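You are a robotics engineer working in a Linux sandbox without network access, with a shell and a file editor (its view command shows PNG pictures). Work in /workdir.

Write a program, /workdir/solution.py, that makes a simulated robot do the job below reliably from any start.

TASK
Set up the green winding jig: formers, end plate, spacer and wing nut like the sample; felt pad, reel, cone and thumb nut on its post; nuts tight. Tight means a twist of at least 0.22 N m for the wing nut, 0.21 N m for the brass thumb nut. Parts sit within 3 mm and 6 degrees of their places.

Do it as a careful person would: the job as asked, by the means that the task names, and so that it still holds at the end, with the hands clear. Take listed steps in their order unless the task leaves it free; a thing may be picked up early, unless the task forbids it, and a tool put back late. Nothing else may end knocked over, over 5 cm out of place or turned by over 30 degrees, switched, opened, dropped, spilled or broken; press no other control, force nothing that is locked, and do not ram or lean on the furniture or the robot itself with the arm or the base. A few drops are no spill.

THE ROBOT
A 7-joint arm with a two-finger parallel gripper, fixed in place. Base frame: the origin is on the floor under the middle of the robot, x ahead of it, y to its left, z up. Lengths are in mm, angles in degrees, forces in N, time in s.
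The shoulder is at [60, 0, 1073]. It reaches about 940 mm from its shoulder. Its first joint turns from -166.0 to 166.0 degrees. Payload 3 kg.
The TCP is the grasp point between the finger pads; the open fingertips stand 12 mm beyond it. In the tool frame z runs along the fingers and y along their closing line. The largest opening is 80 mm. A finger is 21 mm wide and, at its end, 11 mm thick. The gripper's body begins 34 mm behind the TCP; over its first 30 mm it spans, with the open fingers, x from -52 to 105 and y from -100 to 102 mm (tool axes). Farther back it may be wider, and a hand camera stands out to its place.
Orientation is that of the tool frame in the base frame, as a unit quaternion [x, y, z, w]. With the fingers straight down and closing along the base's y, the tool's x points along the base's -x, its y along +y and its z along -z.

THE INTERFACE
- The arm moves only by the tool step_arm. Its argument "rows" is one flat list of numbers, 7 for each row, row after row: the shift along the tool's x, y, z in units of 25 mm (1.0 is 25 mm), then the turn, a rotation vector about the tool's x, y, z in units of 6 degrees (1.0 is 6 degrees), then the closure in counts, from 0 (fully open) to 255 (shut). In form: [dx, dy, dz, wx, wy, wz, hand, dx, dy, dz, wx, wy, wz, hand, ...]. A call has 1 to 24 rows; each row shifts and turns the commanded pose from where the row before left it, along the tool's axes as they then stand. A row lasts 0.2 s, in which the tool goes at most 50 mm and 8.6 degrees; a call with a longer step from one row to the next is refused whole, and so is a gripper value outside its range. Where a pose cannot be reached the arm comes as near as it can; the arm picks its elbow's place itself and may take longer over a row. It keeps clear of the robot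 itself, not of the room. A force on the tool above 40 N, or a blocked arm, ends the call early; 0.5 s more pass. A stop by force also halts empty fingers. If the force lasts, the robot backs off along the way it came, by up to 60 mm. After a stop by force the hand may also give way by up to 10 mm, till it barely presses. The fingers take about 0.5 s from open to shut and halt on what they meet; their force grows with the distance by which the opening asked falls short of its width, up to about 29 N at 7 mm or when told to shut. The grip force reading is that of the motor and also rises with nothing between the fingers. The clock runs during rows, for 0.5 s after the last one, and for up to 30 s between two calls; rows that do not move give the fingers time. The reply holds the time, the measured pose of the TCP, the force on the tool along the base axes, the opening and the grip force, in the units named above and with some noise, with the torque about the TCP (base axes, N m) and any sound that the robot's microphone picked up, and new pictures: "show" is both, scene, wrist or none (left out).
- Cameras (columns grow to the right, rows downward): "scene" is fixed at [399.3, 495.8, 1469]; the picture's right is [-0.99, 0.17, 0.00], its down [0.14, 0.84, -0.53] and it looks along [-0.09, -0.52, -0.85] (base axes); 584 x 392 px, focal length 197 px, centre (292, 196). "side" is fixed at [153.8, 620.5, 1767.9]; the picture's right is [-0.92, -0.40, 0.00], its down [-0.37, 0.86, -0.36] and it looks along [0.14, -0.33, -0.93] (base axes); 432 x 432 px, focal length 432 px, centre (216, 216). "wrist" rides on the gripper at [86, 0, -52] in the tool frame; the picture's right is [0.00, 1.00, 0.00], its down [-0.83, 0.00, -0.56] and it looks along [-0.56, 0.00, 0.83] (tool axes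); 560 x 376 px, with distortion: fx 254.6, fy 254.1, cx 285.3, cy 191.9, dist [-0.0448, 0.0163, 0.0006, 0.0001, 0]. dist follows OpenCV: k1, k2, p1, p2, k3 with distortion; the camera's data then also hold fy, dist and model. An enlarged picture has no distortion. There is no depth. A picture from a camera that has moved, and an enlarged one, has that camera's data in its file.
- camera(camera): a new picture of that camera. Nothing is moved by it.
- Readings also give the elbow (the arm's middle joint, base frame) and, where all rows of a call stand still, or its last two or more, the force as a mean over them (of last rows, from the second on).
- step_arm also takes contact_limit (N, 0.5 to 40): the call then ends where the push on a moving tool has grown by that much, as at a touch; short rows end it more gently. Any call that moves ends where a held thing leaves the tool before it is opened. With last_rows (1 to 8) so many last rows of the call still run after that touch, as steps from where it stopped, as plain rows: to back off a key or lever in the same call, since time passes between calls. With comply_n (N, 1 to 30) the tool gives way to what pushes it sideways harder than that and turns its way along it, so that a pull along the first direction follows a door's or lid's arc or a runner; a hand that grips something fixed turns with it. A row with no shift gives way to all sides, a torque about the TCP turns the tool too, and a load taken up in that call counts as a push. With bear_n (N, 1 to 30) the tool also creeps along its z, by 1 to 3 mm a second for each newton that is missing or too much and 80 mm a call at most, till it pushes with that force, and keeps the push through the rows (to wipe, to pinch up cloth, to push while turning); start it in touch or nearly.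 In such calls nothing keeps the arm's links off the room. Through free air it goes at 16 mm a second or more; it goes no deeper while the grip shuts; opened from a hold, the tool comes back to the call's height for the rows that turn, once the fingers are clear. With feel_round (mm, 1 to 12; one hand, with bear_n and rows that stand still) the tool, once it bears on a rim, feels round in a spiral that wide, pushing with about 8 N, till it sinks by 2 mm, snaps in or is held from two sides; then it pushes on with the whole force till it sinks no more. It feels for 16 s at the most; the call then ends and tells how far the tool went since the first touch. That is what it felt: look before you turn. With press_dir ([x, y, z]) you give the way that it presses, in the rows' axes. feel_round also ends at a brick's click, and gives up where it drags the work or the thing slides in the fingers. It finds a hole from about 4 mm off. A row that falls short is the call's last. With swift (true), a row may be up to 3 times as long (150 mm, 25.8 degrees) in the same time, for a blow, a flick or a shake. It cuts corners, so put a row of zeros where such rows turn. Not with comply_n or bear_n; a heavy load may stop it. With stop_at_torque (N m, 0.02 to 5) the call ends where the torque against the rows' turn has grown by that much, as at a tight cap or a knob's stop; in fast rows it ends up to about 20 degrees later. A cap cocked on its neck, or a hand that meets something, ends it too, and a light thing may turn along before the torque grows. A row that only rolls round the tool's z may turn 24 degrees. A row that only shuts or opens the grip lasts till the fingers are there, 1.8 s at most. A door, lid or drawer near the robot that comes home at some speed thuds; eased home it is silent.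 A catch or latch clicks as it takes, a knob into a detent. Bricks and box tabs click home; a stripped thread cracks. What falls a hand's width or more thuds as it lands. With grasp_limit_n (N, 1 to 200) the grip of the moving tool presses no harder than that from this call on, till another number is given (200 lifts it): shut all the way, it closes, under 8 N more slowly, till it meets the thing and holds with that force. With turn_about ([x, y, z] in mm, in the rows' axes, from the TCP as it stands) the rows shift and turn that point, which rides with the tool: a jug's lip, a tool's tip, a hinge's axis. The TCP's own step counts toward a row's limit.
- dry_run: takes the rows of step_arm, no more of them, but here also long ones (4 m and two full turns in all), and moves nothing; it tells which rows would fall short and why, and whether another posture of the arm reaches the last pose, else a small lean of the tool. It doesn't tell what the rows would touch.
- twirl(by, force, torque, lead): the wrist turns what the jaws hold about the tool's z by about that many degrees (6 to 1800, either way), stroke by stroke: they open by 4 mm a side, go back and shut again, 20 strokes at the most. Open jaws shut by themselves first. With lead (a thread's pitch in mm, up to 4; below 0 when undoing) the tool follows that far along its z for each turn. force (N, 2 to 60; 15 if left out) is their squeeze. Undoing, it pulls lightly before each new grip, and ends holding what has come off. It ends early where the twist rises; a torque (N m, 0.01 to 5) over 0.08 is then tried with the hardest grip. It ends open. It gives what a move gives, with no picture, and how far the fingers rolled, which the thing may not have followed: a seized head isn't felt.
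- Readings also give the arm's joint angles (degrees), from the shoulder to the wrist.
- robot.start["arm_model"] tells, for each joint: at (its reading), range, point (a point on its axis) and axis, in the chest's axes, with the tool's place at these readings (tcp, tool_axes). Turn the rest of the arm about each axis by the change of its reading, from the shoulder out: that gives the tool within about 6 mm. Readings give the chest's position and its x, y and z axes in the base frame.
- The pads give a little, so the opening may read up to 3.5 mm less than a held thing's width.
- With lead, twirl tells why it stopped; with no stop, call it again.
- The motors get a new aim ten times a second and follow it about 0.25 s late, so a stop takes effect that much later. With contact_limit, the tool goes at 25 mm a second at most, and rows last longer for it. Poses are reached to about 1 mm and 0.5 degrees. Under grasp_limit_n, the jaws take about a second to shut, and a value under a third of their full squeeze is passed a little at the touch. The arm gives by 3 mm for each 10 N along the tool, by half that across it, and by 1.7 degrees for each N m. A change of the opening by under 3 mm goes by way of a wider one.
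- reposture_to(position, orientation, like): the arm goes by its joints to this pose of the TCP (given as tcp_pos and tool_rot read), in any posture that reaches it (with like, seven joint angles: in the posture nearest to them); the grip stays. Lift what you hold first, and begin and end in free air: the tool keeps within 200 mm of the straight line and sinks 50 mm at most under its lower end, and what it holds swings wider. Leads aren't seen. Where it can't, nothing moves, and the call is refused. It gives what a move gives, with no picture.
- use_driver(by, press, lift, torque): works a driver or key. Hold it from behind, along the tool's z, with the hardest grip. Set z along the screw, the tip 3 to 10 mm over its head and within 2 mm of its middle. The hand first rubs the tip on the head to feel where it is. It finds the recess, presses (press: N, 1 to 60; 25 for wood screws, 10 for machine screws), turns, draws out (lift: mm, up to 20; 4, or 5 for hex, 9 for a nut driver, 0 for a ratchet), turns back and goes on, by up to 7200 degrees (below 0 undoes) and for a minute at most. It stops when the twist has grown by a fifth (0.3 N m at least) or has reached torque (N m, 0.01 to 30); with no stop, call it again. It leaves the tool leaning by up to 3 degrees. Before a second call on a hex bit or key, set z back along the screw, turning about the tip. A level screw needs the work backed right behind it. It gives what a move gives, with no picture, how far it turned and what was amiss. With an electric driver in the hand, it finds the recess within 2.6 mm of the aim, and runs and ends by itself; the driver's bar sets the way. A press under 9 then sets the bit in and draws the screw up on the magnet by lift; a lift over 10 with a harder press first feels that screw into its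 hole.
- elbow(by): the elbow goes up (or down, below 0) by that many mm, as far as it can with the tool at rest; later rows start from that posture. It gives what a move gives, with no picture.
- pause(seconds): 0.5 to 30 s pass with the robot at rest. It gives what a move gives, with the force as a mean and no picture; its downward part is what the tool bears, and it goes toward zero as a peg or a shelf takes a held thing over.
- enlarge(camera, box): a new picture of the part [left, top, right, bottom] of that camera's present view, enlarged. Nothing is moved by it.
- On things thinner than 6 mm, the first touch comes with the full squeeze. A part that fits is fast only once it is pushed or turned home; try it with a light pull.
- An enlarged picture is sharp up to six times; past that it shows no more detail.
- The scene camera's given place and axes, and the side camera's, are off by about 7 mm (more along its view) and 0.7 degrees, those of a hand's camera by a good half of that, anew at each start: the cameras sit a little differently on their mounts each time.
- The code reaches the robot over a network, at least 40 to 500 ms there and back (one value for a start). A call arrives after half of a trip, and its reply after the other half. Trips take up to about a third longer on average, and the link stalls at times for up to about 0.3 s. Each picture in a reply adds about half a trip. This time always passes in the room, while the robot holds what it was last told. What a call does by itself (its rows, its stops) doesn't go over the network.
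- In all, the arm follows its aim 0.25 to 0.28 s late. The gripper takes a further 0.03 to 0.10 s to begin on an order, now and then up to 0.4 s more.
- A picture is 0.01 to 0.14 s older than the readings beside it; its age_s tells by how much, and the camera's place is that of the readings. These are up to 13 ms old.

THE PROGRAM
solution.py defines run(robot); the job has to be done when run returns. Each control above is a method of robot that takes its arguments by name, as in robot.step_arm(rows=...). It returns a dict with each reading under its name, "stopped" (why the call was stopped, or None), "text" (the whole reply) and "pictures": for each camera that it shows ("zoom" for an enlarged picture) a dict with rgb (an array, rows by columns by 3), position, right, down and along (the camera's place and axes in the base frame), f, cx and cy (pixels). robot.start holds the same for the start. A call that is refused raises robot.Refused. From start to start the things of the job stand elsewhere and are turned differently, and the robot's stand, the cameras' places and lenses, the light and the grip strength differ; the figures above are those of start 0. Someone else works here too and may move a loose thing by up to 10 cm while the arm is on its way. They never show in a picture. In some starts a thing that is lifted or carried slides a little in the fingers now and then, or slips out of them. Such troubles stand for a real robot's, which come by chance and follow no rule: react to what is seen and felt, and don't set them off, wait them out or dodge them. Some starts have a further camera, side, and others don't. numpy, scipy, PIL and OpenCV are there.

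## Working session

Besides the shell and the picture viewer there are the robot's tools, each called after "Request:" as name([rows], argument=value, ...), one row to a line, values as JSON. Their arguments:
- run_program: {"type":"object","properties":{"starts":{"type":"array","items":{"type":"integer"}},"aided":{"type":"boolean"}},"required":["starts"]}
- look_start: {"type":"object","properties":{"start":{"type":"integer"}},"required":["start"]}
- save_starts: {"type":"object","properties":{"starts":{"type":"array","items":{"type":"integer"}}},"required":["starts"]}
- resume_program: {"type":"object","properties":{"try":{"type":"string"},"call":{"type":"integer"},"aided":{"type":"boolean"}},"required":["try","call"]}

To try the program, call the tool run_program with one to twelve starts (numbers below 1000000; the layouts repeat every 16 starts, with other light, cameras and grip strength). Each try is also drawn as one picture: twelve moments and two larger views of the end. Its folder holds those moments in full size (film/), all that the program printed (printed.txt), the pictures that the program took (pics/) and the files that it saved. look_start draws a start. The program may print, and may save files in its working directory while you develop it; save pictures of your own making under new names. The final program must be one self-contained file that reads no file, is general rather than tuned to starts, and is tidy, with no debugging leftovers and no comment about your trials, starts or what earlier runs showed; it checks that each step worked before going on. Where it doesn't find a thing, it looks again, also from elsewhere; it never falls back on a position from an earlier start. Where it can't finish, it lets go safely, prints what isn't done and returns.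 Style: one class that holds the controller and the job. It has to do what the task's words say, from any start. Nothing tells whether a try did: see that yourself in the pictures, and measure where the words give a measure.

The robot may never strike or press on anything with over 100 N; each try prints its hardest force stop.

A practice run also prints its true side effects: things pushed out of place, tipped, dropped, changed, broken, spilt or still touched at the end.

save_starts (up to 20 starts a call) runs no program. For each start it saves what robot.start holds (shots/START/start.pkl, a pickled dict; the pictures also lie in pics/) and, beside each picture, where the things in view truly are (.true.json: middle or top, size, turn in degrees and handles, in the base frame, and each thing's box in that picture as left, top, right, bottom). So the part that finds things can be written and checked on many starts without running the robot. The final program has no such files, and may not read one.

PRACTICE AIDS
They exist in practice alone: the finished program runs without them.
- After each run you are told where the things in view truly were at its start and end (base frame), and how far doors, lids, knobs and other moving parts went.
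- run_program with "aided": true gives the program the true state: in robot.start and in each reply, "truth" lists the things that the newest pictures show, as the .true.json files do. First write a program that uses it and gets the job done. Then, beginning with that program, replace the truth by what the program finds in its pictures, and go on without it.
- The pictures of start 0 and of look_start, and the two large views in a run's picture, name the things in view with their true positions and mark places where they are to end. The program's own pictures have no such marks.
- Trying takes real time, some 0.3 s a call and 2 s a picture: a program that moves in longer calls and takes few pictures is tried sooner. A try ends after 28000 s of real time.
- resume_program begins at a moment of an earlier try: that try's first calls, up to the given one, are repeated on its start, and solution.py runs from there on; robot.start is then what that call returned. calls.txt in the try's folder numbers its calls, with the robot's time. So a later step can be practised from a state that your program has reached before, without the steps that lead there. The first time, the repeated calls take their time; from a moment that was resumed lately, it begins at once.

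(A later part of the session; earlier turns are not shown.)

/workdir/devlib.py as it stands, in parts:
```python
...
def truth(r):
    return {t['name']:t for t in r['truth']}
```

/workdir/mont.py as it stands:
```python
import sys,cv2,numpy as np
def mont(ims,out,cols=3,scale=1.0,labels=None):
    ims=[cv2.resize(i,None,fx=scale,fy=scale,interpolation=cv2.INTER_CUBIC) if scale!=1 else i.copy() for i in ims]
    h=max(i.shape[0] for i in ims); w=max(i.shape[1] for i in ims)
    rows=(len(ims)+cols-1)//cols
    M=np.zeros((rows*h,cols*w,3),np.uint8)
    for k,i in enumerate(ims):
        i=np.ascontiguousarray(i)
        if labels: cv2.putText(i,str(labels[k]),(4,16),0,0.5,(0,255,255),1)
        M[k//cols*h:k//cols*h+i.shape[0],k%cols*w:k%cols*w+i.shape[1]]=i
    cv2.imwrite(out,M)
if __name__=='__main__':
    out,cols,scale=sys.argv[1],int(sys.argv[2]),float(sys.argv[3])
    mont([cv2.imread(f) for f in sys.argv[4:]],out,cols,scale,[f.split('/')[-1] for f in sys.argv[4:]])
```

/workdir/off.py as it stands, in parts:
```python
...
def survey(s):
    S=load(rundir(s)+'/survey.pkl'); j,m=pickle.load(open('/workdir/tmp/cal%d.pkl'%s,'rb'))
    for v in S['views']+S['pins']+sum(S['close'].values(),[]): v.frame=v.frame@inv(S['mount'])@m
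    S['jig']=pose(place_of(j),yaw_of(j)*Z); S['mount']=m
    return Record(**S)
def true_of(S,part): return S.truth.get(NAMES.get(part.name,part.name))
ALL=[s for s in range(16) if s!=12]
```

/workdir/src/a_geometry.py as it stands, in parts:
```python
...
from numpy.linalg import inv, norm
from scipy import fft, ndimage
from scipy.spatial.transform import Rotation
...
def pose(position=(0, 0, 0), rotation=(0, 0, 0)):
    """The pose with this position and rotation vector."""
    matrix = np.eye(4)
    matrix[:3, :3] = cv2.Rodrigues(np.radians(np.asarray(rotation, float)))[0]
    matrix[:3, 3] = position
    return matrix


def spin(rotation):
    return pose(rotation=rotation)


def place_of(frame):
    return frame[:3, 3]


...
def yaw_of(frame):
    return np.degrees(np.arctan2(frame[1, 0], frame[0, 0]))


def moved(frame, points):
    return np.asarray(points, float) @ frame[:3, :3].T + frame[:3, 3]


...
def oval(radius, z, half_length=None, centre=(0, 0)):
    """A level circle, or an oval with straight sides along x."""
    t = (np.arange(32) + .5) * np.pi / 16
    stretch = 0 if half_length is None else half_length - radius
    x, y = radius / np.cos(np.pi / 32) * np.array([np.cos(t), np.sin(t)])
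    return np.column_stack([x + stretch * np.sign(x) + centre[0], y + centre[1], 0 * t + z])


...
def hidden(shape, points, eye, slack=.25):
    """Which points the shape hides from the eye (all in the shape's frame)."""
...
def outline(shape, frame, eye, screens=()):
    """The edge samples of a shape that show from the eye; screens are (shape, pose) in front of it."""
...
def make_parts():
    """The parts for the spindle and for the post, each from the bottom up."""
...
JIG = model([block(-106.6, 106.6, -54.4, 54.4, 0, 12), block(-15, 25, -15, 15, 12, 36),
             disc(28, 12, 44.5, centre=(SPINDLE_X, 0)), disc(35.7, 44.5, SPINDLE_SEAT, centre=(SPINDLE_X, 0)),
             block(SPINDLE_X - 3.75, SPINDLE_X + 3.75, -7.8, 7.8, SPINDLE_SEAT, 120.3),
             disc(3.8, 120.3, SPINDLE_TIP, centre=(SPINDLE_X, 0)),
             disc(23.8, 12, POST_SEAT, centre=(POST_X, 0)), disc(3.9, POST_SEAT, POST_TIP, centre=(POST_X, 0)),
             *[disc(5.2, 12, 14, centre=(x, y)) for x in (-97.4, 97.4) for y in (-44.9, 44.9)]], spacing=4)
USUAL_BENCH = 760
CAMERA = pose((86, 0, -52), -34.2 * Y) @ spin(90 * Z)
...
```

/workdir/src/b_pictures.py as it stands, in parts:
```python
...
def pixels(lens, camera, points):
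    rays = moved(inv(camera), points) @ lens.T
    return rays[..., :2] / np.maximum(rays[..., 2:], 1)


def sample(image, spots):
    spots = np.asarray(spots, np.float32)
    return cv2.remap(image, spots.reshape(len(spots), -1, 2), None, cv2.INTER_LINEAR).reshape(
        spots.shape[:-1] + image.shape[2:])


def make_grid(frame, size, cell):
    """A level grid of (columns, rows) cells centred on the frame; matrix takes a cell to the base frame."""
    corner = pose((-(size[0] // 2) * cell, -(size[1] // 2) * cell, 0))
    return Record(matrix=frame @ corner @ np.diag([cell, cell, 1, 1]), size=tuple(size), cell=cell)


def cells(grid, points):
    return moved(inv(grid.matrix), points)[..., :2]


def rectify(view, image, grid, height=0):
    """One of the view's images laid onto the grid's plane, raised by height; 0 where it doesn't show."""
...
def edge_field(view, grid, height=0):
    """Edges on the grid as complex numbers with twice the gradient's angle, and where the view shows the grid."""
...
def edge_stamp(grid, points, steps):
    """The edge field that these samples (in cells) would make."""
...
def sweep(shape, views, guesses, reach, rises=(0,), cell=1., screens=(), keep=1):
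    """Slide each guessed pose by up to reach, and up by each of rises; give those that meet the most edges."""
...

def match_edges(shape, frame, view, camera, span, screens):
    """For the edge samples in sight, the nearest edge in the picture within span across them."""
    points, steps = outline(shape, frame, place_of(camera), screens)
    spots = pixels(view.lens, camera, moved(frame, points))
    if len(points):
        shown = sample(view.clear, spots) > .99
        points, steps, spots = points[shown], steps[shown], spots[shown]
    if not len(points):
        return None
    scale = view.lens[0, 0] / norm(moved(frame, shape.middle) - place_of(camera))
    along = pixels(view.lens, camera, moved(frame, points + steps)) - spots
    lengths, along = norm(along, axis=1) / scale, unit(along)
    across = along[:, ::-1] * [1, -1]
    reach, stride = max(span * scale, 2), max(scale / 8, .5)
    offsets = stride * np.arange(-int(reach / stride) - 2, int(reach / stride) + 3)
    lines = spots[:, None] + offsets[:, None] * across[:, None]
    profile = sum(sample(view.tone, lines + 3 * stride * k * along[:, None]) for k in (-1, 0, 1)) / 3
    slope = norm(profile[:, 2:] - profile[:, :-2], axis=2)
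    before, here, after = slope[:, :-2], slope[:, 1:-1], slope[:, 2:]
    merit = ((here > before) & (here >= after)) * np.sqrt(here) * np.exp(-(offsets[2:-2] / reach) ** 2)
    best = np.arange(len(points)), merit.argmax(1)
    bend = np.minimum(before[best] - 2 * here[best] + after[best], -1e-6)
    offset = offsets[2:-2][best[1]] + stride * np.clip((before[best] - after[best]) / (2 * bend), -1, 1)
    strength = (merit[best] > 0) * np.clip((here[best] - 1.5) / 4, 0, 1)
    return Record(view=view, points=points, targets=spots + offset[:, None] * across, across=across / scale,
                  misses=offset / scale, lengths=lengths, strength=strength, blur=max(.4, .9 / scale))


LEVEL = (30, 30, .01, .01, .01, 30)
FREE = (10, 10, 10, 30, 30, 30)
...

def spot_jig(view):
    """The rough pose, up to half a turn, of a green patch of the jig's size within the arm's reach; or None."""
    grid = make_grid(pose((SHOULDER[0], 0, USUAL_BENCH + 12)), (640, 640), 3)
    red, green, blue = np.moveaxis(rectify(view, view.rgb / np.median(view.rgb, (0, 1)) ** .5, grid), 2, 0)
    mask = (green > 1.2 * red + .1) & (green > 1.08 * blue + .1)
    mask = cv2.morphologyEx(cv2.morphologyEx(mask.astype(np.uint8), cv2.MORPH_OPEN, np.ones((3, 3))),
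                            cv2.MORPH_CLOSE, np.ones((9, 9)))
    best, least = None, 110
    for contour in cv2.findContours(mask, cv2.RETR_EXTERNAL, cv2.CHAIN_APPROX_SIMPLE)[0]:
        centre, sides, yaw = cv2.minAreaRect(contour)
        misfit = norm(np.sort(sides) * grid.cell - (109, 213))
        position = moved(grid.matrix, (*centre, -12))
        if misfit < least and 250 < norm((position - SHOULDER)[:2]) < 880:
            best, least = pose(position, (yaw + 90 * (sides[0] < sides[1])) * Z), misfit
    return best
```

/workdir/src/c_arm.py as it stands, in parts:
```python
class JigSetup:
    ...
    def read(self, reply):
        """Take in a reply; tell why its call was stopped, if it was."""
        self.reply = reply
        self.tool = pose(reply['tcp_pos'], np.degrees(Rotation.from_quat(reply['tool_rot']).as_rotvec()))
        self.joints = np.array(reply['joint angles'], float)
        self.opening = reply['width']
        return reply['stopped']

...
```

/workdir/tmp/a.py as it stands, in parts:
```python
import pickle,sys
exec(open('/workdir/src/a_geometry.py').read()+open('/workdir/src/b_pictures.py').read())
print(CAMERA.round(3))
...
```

View /workdir/tmp/m.png

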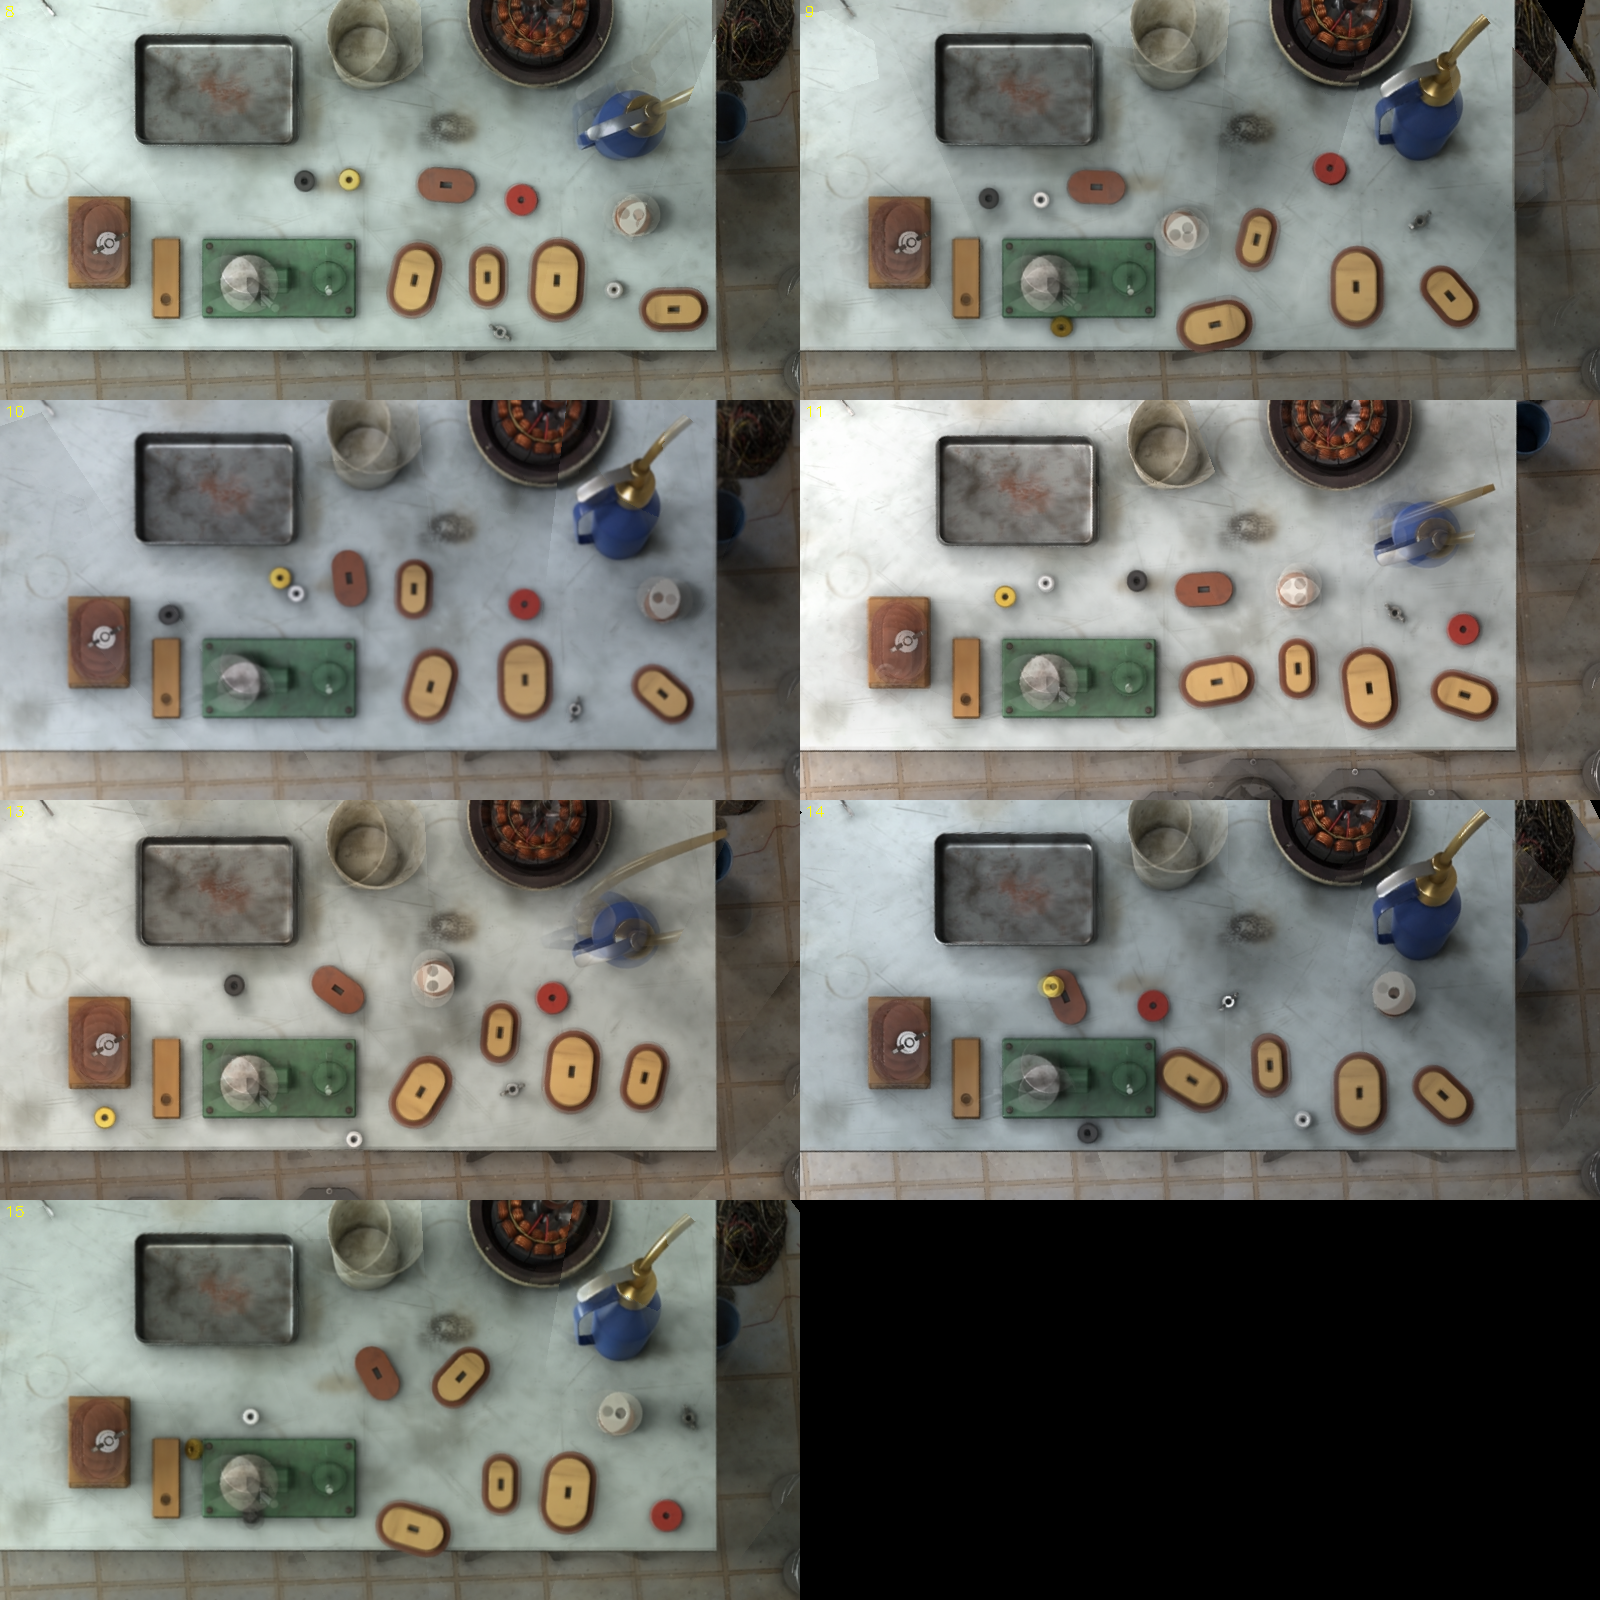

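```bash
cd /workdir && cat > tmp/t3.py <<'E'
exec(open('/workdir/off.py').read())
parts=sum(make_parts(),[])
stats={}
for s in ALL:
    S=survey(s)
    cols=[]
    for v in S.views:
        cols.append(np.median(sample(v.rgb,pixels(v.lens,v.frame,moved(S.jig,np.array([(x,y,0) for x in range(-550,250,10) for y in range(-200,60,10)])))[sample(v.clear,pixels(v.lens,v.frame,moved(S.jig,np.array([(x,y,0) for x in range(-550,250,10) for y in range(-200,60,10)]))))>.99]),0))
    white=np.median(cols,0); print(s,white,(np.array(cols).mean(1)/white.mean()).round(2), S.truth['oil can']['size'],S.truth['oil can']['yaw']-round(yaw_of(S.jig)))
    for p in parts:
        t=true_of(S,p); c=np.array(t['centre'])
        v=min(S.views,key=lambda v:norm((place_of(v.frame)-c)[:2]))
        r=p.width*.37
        pts=oval(r,0)+[c[0],c[1],760+p.face if t['tilt']==0 and c[2]<783 else c[2]]
        col=np.median(sample(v.rgb,pixels(v.lens,v.frame,pts)),0)/white
        stats.setdefault(p.name,[]).append([col.mean(),col[0]/col[1],col[2]/col[1]])
for k,v in stats.items():
    v=np.array(v); print(k); print('  lum',v[:,0]); print('  r/g',v[:,1]); print('  b/g',v[:,2])
E
python3 tmp/t3.py
```

```text
0 [174.89 172.18 163.86] [1.2  0.81 0.72 0.82 0.9  0.96 0.92 0.96 1.04 0.93 1.12 1.13 0.99 1.06 1.11 1.12 1.14] [186.0, 78.0, 186.0] 20.0
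1 [147.16 152.24 148.  ] [1.34 0.99 0.89 0.78 0.84 1.06 1.08 0.87 0.94 0.96 0.97 1.15 1.1  1.04 1.   1.06 1.1 ] [186.0, 78.0, 186.0] 20.0
2 [166.09 177.56 177.07] [1.14 0.93 0.81 1.01 0.95 0.93 0.91 1.08 1.01 1.06 1.   1.03] [186.0, 78.0, 186.0] 20.0
3 [165.72 157.19 146.46] [1.11 0.88 0.86 0.93 0.93 1.03 0.95 0.98 1.04 1.15 1.08 0.98 1.13 1.03] [186.0, 78.0, 186.0] 20.0
4 [149.21 154.3  153.92] [1.17 0.7  0.84 0.92 0.77 0.74 1.05 0.98 1.   0.97 1.07 1.14 0.95 1.08 1.18 1.13 1.18] [186.0, 78.0, 186.0] 20.0
5 [155.4  159.09 158.78] [1.22 0.82 0.85 0.81 0.88 0.99 1.08 0.97 1.04 0.96 0.96 0.96 1.04 1.02 1.01 1.05 1.05 1.12] [186.0, 78.0, 186.0] 20.0
6 [150.28 149.87 136.91] [1.3  0.88 0.85 0.89 0.86 0.9  0.99 0.98 1.04 1.15 1.01 1.01 1.   0.99 1.   1.01 1.02 1.03] [186.0, 78.0, 186.0] 20.0
7 [154.94 159.22 167.23] [1.27 0.96 0.98 0.82 0.94 1.16 1.13 0.96 1.   1.02 0.95 1.08 1.13 0.95 1.   1.12 1.22] [186.0, 78.0, 186.0] 20.0
8 [175.7  182.29 168.65] [1.12 0.88 0.83 0.88 1.06 1.06 0.99 0.92 0.91 0.94 1.03 1.02 0.99 1.01 1.01 1.15] [186.0, 78.0, 186.0] 20.0
9 [152.23 153.25 148.49] [1.22 0.99 0.79 0.82 1.04 1.04 0.89 0.94 0.87 1.01 0.98 1.03 1.11 1.1 ] [186.0, 78.0, 186.0] 20.0
10 [152.55 154.33 154.94] [1.26 0.81 0.8  1.01 1.   0.9  0.87 0.98 0.97 1.08 1.03 1.02 1.06 1.24] [186.0, 78.0, 186.0] 20.0
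11 [169.99 163.49 156.47] [1.33 0.76 0.84 0.91 0.88 0.75 0.9  0.99 1.01 1.05 1.15 0.98 1.14 0.98 1.1  1.02 1.08 1.06] [186.0, 78.0, 186.0] 20.0
13 [167.38 158.57 145.67] [1.08 0.93 0.95 0.82 0.97 1.01 1.11 0.92 1.   1.05 0.91 1.12 0.99 1.08 0.98 1.08 1.01 1.17] [186.0, 78.0, 186.0] 20.0
14 [133.   136.52 134.82] [1.08 0.87 0.84 1.06 0.98 0.89 0.93 0.99 0.99 1.02 1.03 1.   1.06] [186.0, 78.0, 186.0] 20.0
15 [142.58 150.66 140.69] [1.3  0.86 0.79 0.88 0.88 1.05 0.91 0.96 0.99 1.   1.02 1.15 1.08 1.1  1.05] [186.0, 78.0, 186.0] 20.0
largest former
  lum [0.85 0.79 0.97 0.9  0.86 0.95 0.9  0.86 0.94 0.97 1.03 0.9  1.03 0.98 1.01]
  r/g [1.21 1.27 1.22 1.23 1.24 1.22 1.23 1.24 1.22 1.21 1.21 1.22 1.2  1.24 1.27]
  b/g [0.68 0.65 0.7  0.68 0.7  0.68 0.67 0.68 0.7  0.68 0.73 0.68 0.68 0.69 0.65]
large former
  lum [0.89 1.05 0.87 1.09 1.06 0.94 0.94 0.87 0.91 0.93 0.91 1.14 0.93 0.81 0.97]
  r/g [1.22 1.23 1.24 1.23 1.22 1.2  1.21 1.26 1.24 1.22 1.25 1.19 1.2  1.26 1.26]
  b/g [0.7  0.7  0.69 0.69 0.71 0.69 0.67 0.66 0.71 0.69 0.71 0.71 0.69 0.64 0.67]
small former
  lum [0.93 0.74 0.67 0.96 0.87 0.97 0.89 0.9  0.81 0.86 0.88 0.95 0.95 0.89 0.82]
  r/g [1.22 1.27 1.25 1.25 1.26 1.22 1.22 1.24 1.24 1.24 1.24 1.21 1.23 1.24 1.28]
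  b/g [0.69 0.64 0.65 0.68 0.66 0.68 0.68 0.7  0.69 0.66 0.71 0.69 0.65 0.7  0.63]
smallest former
  lum [0.77 0.99 1.   0.95 0.82 0.94 0.84 0.94 0.8  0.89 0.89 1.02 0.74 0.96 0.88]
  r/g [1.23 1.24 1.22 1.21 1.26 1.23 1.24 1.23 1.25 1.22 1.23 1.23 1.24 1.26 1.29]
  b/g [0.66 0.69 0.69 0.72 0.65 0.66 0.65 0.66 0.67 0.67 0.71 0.66 0.63 0.67 0.63]
end plate
  lum [0.45 0.46 0.63 0.61 0.74 0.46 0.54 0.58 0.6  0.6  0.49 0.7  0.49 0.52 0.5 ]
  r/g [1.7  1.76 1.5  1.52 1.34 1.68 1.62 1.58 1.42 1.41 1.61 1.55 1.71 1.55 1.74]
  b/g [0.75 0.74 0.86 0.86 0.92 0.74 0.78 0.83 0.88 0.88 0.85 0.82 0.74 0.85 0.74]
spacer
  lum [1.5  1.22 1.09 1.01 1.56 1.52 1.03 1.54 1.02 1.56 1.29 1.29 1.54 0.97 1.33]
  r/g [0.98 1.02 1.   1.01 1.03 1.   1.01 1.04 1.01 1.03 1.01 0.99 0.98 1.01 1.05]
  b/g [1.05 1.02 1.02 1.04 1.   1.01 1.01 0.96 1.04 1.01 1.03 1.02 1.04 1.01 1.  ]
wing nut
  lum [0.57 0.75 0.72 0.78 1.43 1.32 0.67 1.27 0.56 0.43 0.56 0.48 0.64 1.81 0.49]
  r/g [0.99 1.03 1.01 1.01 1.03 1.   1.01 1.03 1.02 1.   1.   1.02 1.   1.02 1.03]
  b/g [0.99 1.   0.99 1.   1.   1.   0.97 0.99 0.99 0.96 1.   0.97 0.98 1.02 0.96]
felt pad
  lum [0.54 0.54 0.34 0.48 0.53 0.5  0.49 0.57 0.6  0.53 0.56 0.53 0.55 0.48 0.57]
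  r/g [2.5  2.7  2.72 2.69 2.64 2.65 2.66 2.59 2.55 2.55 2.59 2.58 2.58 2.82 2.7 ]
  b/g [0.93 0.91 0.9  0.9  0.92 0.9  0.9  0.92 0.92 0.91 0.94 0.92 0.9  0.92 0.87]
reel
  lum [1.04 1.23 0.86 0.97 1.23 1.06 0.99 0.67 0.83 1.13 0.94 1.47 1.2  1.01 1.06]
  r/g [1.   1.03 1.01 1.03 1.02 1.   1.01 1.01 1.02 1.01 1.02 1.   0.99 1.03 1.05]
  b/g [0.99 0.98 0.98 0.99 0.98 0.96 0.98 0.96 0.99 0.97 0.99 1.   1.   0.98 0.96]
cone
  lum [0.34 0.33 0.47 0.47 0.38 0.39 0.44 0.47 0.5  0.42 0.49 0.41 0.42 0.53 0.4 ]
  r/g [0.97 1.03 0.97 1.02 1.01 1.   1.01 1.   1.01 1.01 1.02 1.01 1.01 1.01 1.05]
  b/g [1.04 1.02 1.02 1.03 1.03 1.   1.01 1.05 1.04 1.02 1.04 1.02 1.02 1.04 0.98]
thumb nut
  lum [0.41 0.75 1.27 0.76 0.41 0.63 0.84 1.07 1.22 0.59 0.86 0.91 1.12 1.22 0.4 ]
  r/g [1.22 1.26 1.07 1.23 1.15 1.22 1.23 1.19 1.05 1.23 1.2  1.19 1.13 1.18 1.2 ]
  b/g [0.39 0.43 0.59 0.43 0.5  0.4  0.44 0.48 0.59 0.4  0.46 0.44 0.49 0.51 0.43]
```

```bash
cd /workdir && cat > tmp/t4.py <<'E'
exec(open('/workdir/off.py').read())
def true_things(S):
    out=[(JIG,S.jig)]
    for p in sum(make_parts(),[]):
        t=true_of(S,p); c=np.array(t['centre'])
        out.append((p.shape,pose(c,(t['yaw']+(90 if p.width>30 else 0))*Z)@pose(-p.shape.middle)))
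    return out
def silhouette(view, things):
    mask=np.zeros(view.clear.shape,np.uint8)
    for shape,frame in things:
        for solid in shape.solids:
            cv2.fillConvexPoly(mask,cv2.convexHull(np.round(pixels(view.lens,view.frame,moved(frame,np.vstack(solid)))).astype(np.int32)),1)
    return mask
def bench_white(views,grid):
    cols=np.vstack([rectify(v,v.rgb,grid)[::4,::4][rectify(v,v.clear,grid)[::4,::4]>.99] for v in views])
    l=cols.sum(1)
    return np.median(cols[l>np.median(l)],0)
ims=[]
for s in map(int,sys.argv[1:]):
    t0=time.time()
    S=survey(s); things=true_things(S)
    grid=make_grid(S.jig@pose((-160,-110,0),180*Z),(400,210),3)
    white=bench_white(S.views,grid)
    levels=np.arange(0,230,6)
    seen=np.zeros((len(levels),*grid.size[::-1]),np.uint8); free=seen.copy(); bare=0
    masks=[]
    for v in S.views:
        rgb=cv2.GaussianBlur(v.rgb,(0,0),1)/white+.02
        lum=rgb.mean(2); neutral=np.ptp(rgb,axis=2)<.11*lum
        level=np.percentile(lum[neutral],75)
        gap=cv2.distanceTransform(1-silhouette(v,things),cv2.DIST_L2,3)
        bench=neutral&(lum>.62*level)
        m=bench|(gap<3)|(neutral&(gap<10))
        m=cv2.erode(cv2.morphologyEx(m.astype(np.uint8),cv2.MORPH_CLOSE,np.ones((3,3))),np.ones((2,2)))
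        code=((1+m)*(v.clear>.5)).astype(np.float32); masks.append((code*100).astype(np.uint8))
        for k,z in enumerate(levels):
            r=rectify(v,code,grid,z); seen[k]+=r>.99; free[k]+=r>1.99
    top=((free[0]>.8*seen[0])).astype(np.uint8)
    top=cv2.morphologyEx(top,cv2.MORPH_OPEN,np.ones((7,7)))
    c=max(cv2.findContours(top,cv2.RETR_EXTERNAL,cv2.CHAIN_APPROX_SIMPLE)[0],key=cv2.contourArea)
    hull=cv2.fillConvexPoly(0*top,cv2.convexHull(c),1)
    solid=(free<2)&(free<=.3*seen)&(cv2.erode(hull,np.ones((3,3)))>0)
    h1=np.cumprod(solid,0).sum(0)*6
    h2=(solid*(seen>=2)*levels[:,None,None]).max(0)
    for h in (h1,h2):
        im=cv2.applyColorMap(np.clip(h*1.1,0,255).astype(np.uint8),cv2.COLORMAP_JET); im[(hull==0)]=0; im[(h==0)&(hull>0)]=200
        ims.append(im[::-1])
    ims.append(cv2.resize(cv2.cvtColor(masks[-2],cv2.COLOR_GRAY2BGR),(313,210)))
    print(s,white,time.time()-t0)
mont(ims,'tmp/m.png',3,1.3)
E
python3 tmp/t4.py 0 2 5 10 14 15
```

```text
0 [193.65 199.83 196.8 ] 4.330722093582153
2 [184.56 202.45 205.32] 3.261840581893921
5 [171.43 183.14 184.18] 4.5643768310546875
10 [176.71 181.88 185.34] 3.630613088607788
14 [157.75 163.98 165.53] 3.232438325881958
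15 [168.7  177.79 167.5 ] 3.603729248046875
```

View /workdir/tmp/m.png

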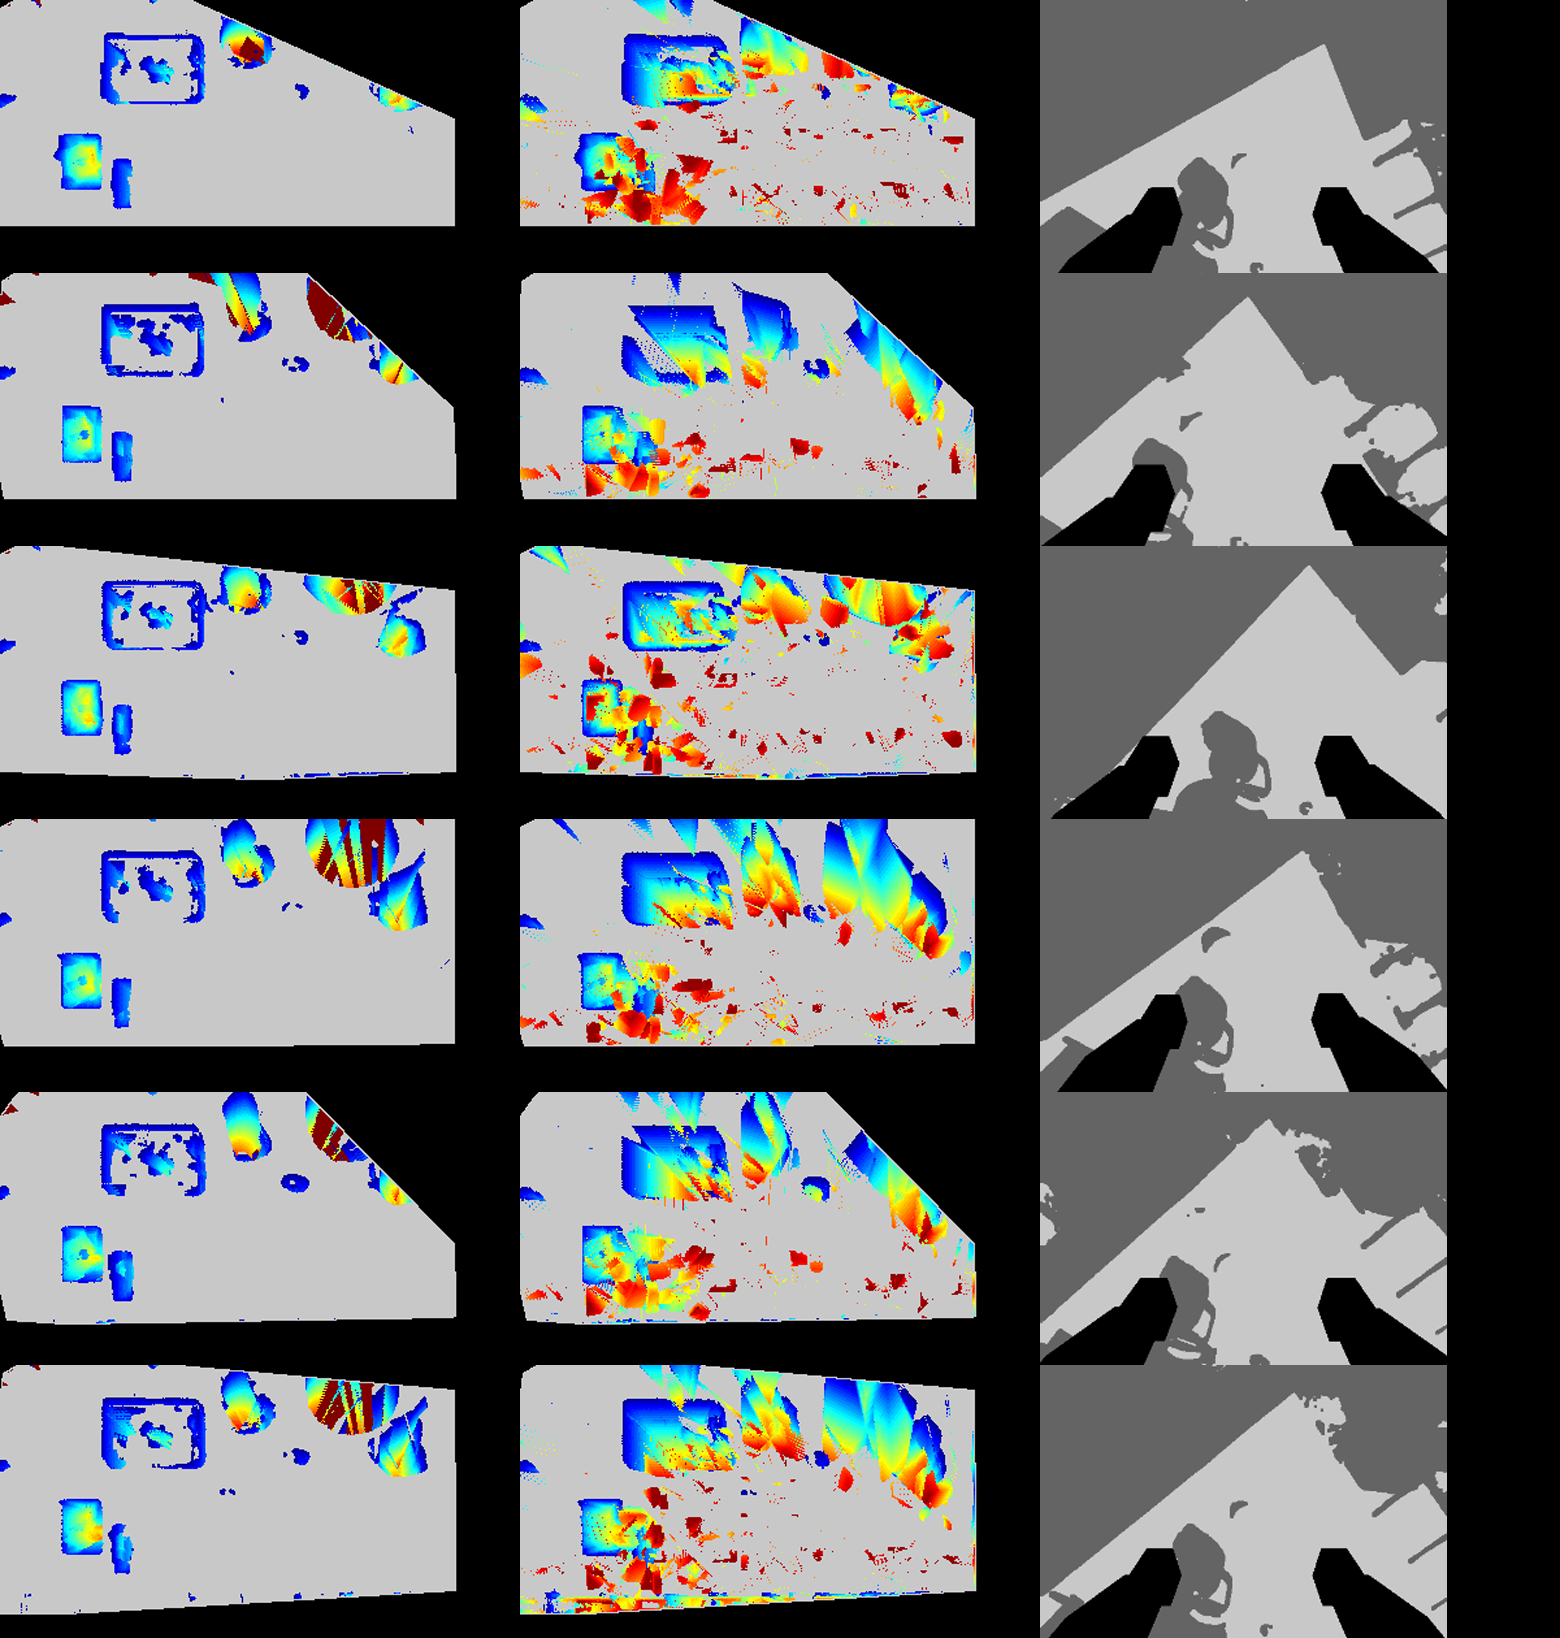

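```bash
cd /workdir && python3 - <<'E'
s=open('src/b_pictures.py').read()
a=s.index("LEVEL = (30"); b=s.index("def spot_jig")
new='''LEVEL = (30, 30, .01, .001, .001, 30)
FREE = (10, 10, 10, 30, 30, 30)


def fit(shape, frame, views, freedom, spans=(2.5, 1.5, .8, .8), screens=()):
    """Fit a pose to the edges in the views; freedom is its room to shift along the axes and to turn about them.

    support is the share of the outline that lies on edges, evidence the length of it less a part of the rest.
    """
    centre, stiffness, change = moved(frame, shape.middle), np.array(freedom, float) ** -2, np.zeros(6)

    def changed(values):
        return pose(centre + values[:3], values[3:]) @ pose(-centre) @ frame

    def misses(values):
        return np.concatenate([((pixels(m.view.lens, m.view.frame, moved(changed(values), m.points)) - m.targets)
                                * m.across).sum(1) for m in matches])

    for span in spans:
        matches = [m for m in (match_edges(shape, changed(change), view, span, screens) for view in views) if m]
        if not matches:
            return Record(frame=frame, support=0., evidence=0.)
        trust = np.concatenate([m.lengths * m.strength / m.blur ** 2 for m in matches])
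        blur = np.concatenate([np.full(len(m.points), m.blur) for m in matches])
        now, step = misses(change), np.zeros(6)
        slopes = np.column_stack([(misses(change + .01 * nudge) - now) / .01 for nudge in np.eye(6)])
        for _ in range(4):
            weights = trust / (1 + ((now + slopes @ step) / np.maximum(span / 3, blur / 2)) ** 2)
            step = -np.linalg.solve(slopes.T * weights @ slopes + np.diag(stiffness),
                                    slopes.T * weights @ now + stiffness * change)
        change = change + step
    lengths = np.concatenate([m.lengths for m in matches])
    agreement = np.concatenate([m.strength for m in matches]) * np.exp(-(misses(change) / blur) ** 2 / 2)
    return Record(frame=changed(change), support=lengths @ agreement / lengths.sum(),
                  evidence=lengths @ (agreement - .35) / len(views))


def best_fit(shape, guesses, views, freedom, screens=()):
    return max((fit(shape, guess, views, freedom, screens=screens) for guess in guesses), key=lambda f: f.evidence)


def solve_mount(jig, views):
    """The jig's pose and the camera's offset from its given mount that best explain all views; or None."""
    marks, sightings = JIG.points[::10], []
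    for view in views:
        shown = sample(view.clear, pixels(view.lens, view.frame, moved(jig, marks))) > .99
        if shown.mean() > .5:
            own = fit(JIG, sweep(JIG, [view], [jig], 26, cell=2)[0], [view], (20, 20, 20, 3, 3, 3), (5, 3, 2, 1))
            if own.support > .45:
                sightings.append((view, marks[shown], pixels(view.lens, view.frame, moved(own.frame, marks[shown]))))

    def unpack(values):
        return jig @ pose(values[:3], values[3] * Z), pose(values[4:7], values[7:])

    def misses(values):
        frame, mount = unpack(values)
        return np.concatenate([values[4:] / [4, 4, 8, .6, .6, .6], *[
            (pixels(view.lens, view.frame @ mount, moved(frame, points)) - spots).ravel() * 300 / view.lens[0, 0]
            for view, points, spots in sightings]])

    solution = optimize.least_squares(misses, np.zeros(10), loss='soft_l1')
    return unpack(solution.x) if len(sightings) > 4 and np.median(np.abs(solution.fun)) < 1 else None


'''
s=s[:a]+new+s[b:]
s=s.replace("def match_edges(shape, frame, view, camera, span, screens):","def match_edges(shape, frame, view, span, screens):")
a=s.index("def match_edges"); b=s.index("LEVEL = ")
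s=s[:a]+s[a:b].replace("camera","view.frame")+s[b:]
s+='''
def coloured(rgb, colour):
    """Which of these colours, given as shares of the bench's, are the named one."""
    red, green, blue = np.moveaxis(rgb + .01, -1, 0)
    tones = (red + green + blue) / 3, red / green, blue / green
    return np.all([(low < tone) & (tone < high) for tone, (low, high) in zip(tones, COLOURS[colour])], axis=0)


def colour_share(part, frame, views, screens):
    """How much of the part's middle has the part's colour in the views."""
    mask = []
    for view in views:
        ring = moved(frame, oval(.37 * part.width, part.face - 1))
        ring = np.vstack([ring, (ring + moved(frame, part.grip * Z)) / 2])
        for screen, screen_frame in screens:
            ring = ring[~hidden(screen, moved(inv(screen_frame), ring), moved(inv(screen_frame), place_of(view.frame)))]
        spots = pixels(view.lens, view.frame, ring)
        if len(spots):
            mask += list(coloured(sample(view.rgb, spots), part.colour)[sample(view.clear, spots) > .99])
    return np.mean(mask) if mask else 0


def likely_places(part, views, grid, count):
    """Level poses on the grid where the edges and colours in the views are most like the part's."""
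    edges, colours, weights = 0, 0, .05
    rows, columns = np.indices(grid.size[::-1])
    for view in views:
        field, shown = edge_field(view, grid, part.face)
        column, row = cells(grid, place_of(view.frame))
        weight = shown / (1 + (np.hypot(columns - column, rows - row) * grid.cell / 200) ** 4)
        tint = rectify(view, coloured(view.rgb, part.colour).astype(np.float32), grid, part.face)
        edges, colours, weights = edges + weight * field, colours + weight * tint, weights + weight
    spectrum = fft.fft2((edges / weights).astype(np.complex64))
    turns, scores = range(0, part.period or 1, 10), []
    for turn in turns:
        points, steps = outline(part.shape, spin(turn * Z), 1e4 * Z)
        top = points[:, 2] > part.face - 4
        points, steps = (moved(spin(turn * Z), samples[top])[:, :2] / grid.cell for samples in (points, steps))
        stamp = edge_stamp(grid, points, steps)
        scores.append(fft.ifft2(spectrum * np.conj(fft.fft2(stamp))).real / norm(steps, axis=1).sum())
    inner, outer = (cv2.GaussianBlur(colours / weights, (0, 0), share * part.width / grid.cell) for share in (.3, .9))
    score = np.max(scores, axis=0) * (.5 + inner) + inner - outer
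    peaks = np.argwhere(score == ndimage.maximum_filter(score, int(part.width / grid.cell)))
    peaks = peaks[np.argsort(-score[tuple(peaks.T)])[:count]]
    return [grid.matrix @ pose((column, row, 0)) @ np.diag([1 / grid.cell, 1 / grid.cell, 1, 1])
            @ spin(turns[np.argmax([layer[row, column] for layer in scores])] * Z) for row, column in peaks]


def attitudes(part):
    """All ways that the part may lie, as poses that put its middle on the origin."""
    return [spin(azimuth * Z) @ spin(tilt * Y) @ spin(turn * Z) @ pose(-part.shape.middle)
            for tilt in range(0, 91 if part.reversible else 181, 18)
            for azimuth in np.linspace(0, 360, max(1, round(20 * np.sin(np.radians(tilt)))), endpoint=False)
            for turn in range(0, part.period or 1, 30 if tilt else 10)]

'''
open('src/b_pictures.py','w').write(s)
s=open('src/a_geometry.py').read()
s=s.replace("from scipy import fft, ndimage","from scipy import fft, ndimage, optimize")
s=s.replace("USUAL_BENCH = 760","""COLOURS = {  # the ranges of brightness, red over green and blue over green, where the bench has 1
    'wood': ((.35, 2), (1.1, 1.45), (.52, .82)), 'brown': ((.15, 1), (1.22, 2.1), (.62, 1.02)),
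    'red': ((.15, 1), (2, 6), (.6, 1.3)), 'brass': ((.12, 2), (.95, 1.45), (.1, .66)),
    'black': ((0, .52), (.84, 1.16), (.84, 1.16)), 'grey': ((.2, 3), (.88, 1.14), (.86, 1.14))}
USUAL_BENCH = 760""").replace("'metal'","'grey'").replace("'white'","'grey'")
open('src/a_geometry.py','w').write(s)
E
cat >> off.py <<'E'
def bench_white(views,grid):
    cols=np.vstack([rectify(v,v.rgb,grid)[::4,::4][rectify(v,v.clear,grid)[::4,::4]>.99] for v in views])
    l=cols.sum(1)
    return np.median(cols[l>np.median(l)],0)
def balanced(s):
    S=survey(s); S.grid=make_grid(S.jig@pose((-160,-110,0)),(800,420),1.5); w=bench_white(S.views,S.grid)
    for v in S.views+sum(S.close.values(),[]): v.rgb=v.rgb/w
    return S
E
cat > tmp/t5.py <<'E'
exec(open('/workdir/off.py').read())
for s in map(int,sys.argv[1:]):
    S=balanced(s); t0=time.time()
    for p in sum(make_parts(),[]):
        t=true_of(S,p); c=np.array(t['centre'])
        L=likely_places(p,S.views,S.grid,4); out=[]
        for g in L:
            near=sorted(S.views,key=lambda v:norm((place_of(v.frame)-place_of(g))[:2]))[:3]
            f=fit(p.shape,g,near,LEVEL,screens=[(JIG,S.jig)])
            d=norm((place_of(f.frame)-c)[:2])
            out.append('%s%4.0f s%.2f e%4.0f c%.2f'%('*' if d<12 else ' ',d,f.support,f.evidence,colour_share(p,f.frame,near,[(JIG,S.jig)])))
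        print(s,'%-15s t%3d'%(p.name,t['tilt']),' |'.join(out))
    print('time',time.time()-t0)
E
python3 tmp/t5.py 0 15
```

```text
0 largest former  t  0 *   1 s0.92 e 391 c1.00 |  217 s0.43 e  74 c0.97 |  140 s0.28 e -61 c0.95 |  106 s0.23 e-121 c0.81
0 large former    t  0 *   0 s0.91 e 484 c0.95 |  356 s0.45 e  84 c0.93 |  115 s0.31 e -34 c0.87 |  224 s0.49 e  78 c0.91
0 small former    t  0 *   0 s0.92 e 442 c0.88 |  240 s0.48 e 106 c0.87 |  714 s0.31 e -33 c1.00 |  356 s0.45 e  78 c0.86
0 smallest former t  0 *   1 s0.89 e 388 c0.79 |  474 s0.26 e -64 c1.00 |  473 s0.26 e -62 c1.00 |  230 s0.39 e  28 c0.84
0 end plate       t  0 *   1 s0.92 e 237 c0.97 |  428 s0.70 e 138 c0.87 |  208 s0.43 e  33 c0.87 |  122 s0.49 e  57 c0.86
0 spacer          t  0 *   0 s0.78 e  68 c1.00 |  249 s0.44 e  16 c0.80 |  442 s0.23 e -20 c1.00 |  385 s0.27 e -15 c0.96
0 wing nut        t  0   365 s0.40 e   7 c1.00 |  468 s0.33 e  -3 c1.00 |  197 s0.38 e   7 c0.99 |  360 s0.36 e   1 c1.00
0 felt pad        t  0 *   1 s0.86 e 104 c1.00 |  218 s0.41 e  16 c0.00 |  340 s0.00 e   0 c0.00 |  168 s0.46 e  30 c0.00
0 reel            t  0 *   1 s0.85 e 284 c1.00 |  514 s0.42 e   1 c0.00 |  356 s0.40 e  12 c1.00 |  320 s0.47 e  60 c0.54
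0 cone            t 37 *   2 s0.63 e  55 c0.99 |  222 s0.45 e  13 c0.94 |  285 s0.28 e -11 c0.97 |  507 s0.32 e  -5 c0.86
0 thumb nut       t 50 *   2 s0.64 e  54 c0.92 |  286 s0.13 e -44 c0.89 |  422 s0.31 e  -8 c0.33 |  207 s0.47 e  24 c0.60
time 33.189613342285156
15 largest former  t  0 *   1 s0.89 e 354 c1.00 |  223 s0.37 e  19 c0.99 |  220 s0.33 e -14 c0.97 |   94 s0.20 e-147 c0.82
15 large former    t  0 *   1 s0.85 e 408 c0.98 |  224 s0.38 e  14 c0.96 |  136 s0.30 e -43 c0.91 |  227 s0.47 e  96 c0.92
15 small former    t  0 *   1 s0.89 e 270 c0.89 |  162 s0.38 e  24 c0.92 |  430 s0.30 e -39 c1.00 |  224 s0.41 e  42 c0.91
15 smallest former t  0 *   1 s0.86 e 365 c0.84 |  471 s0.32 e -21 c1.00 |  470 s0.30 e -37 c1.00 |  119 s0.27 e -45 c1.00
15 end plate       t  0 *   1 s0.87 e 211 c0.99 |  117 s0.56 e  52 c0.89 |  234 s0.47 e  49 c0.85 |  226 s0.45 e  37 c0.88
15 spacer          t  0 *   1 s0.73 e  60 c1.00 |  500 s0.45 e  11 c0.82 |  112 s0.39 e   7 c1.00 |  119 s0.21 e -22 c1.00
15 wing nut        t  0   705 s0.42 e  15 c0.96 |  776 s0.29 e -13 c1.00 |  362 s0.36 e   1 c1.00 |  774 s0.28 e -15 c1.00
15 felt pad        t  0 *   1 s0.78 e 112 c1.00 |  437 s0.52 e  57 c0.19 |  345 s0.40 e  13 c0.00 |  466 s0.43 e  21 c0.00
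15 reel            t  0 *   1 s0.79 e 251 c1.00 |  331 s0.46 e  25 c1.00 |  521 s0.00 e   0 c0.00 |  222 s0.30 e -13 c1.00
15 cone            t  0   626 s0.44 e  18 c0.79 |*   4 s0.43 e  12 c0.94 |  611 s0.32 e  -4 c0.98 |  292 s0.35 e  -0 c1.00
15 thumb nut       t 45 *   2 s0.60 e  37 c0.94 |  366 s0.31 e  -5 c0.98 |  404 s0.33 e  -4 c0.67 |   44 s0.27 e -15 c0.88
time 38.98465013504028
```

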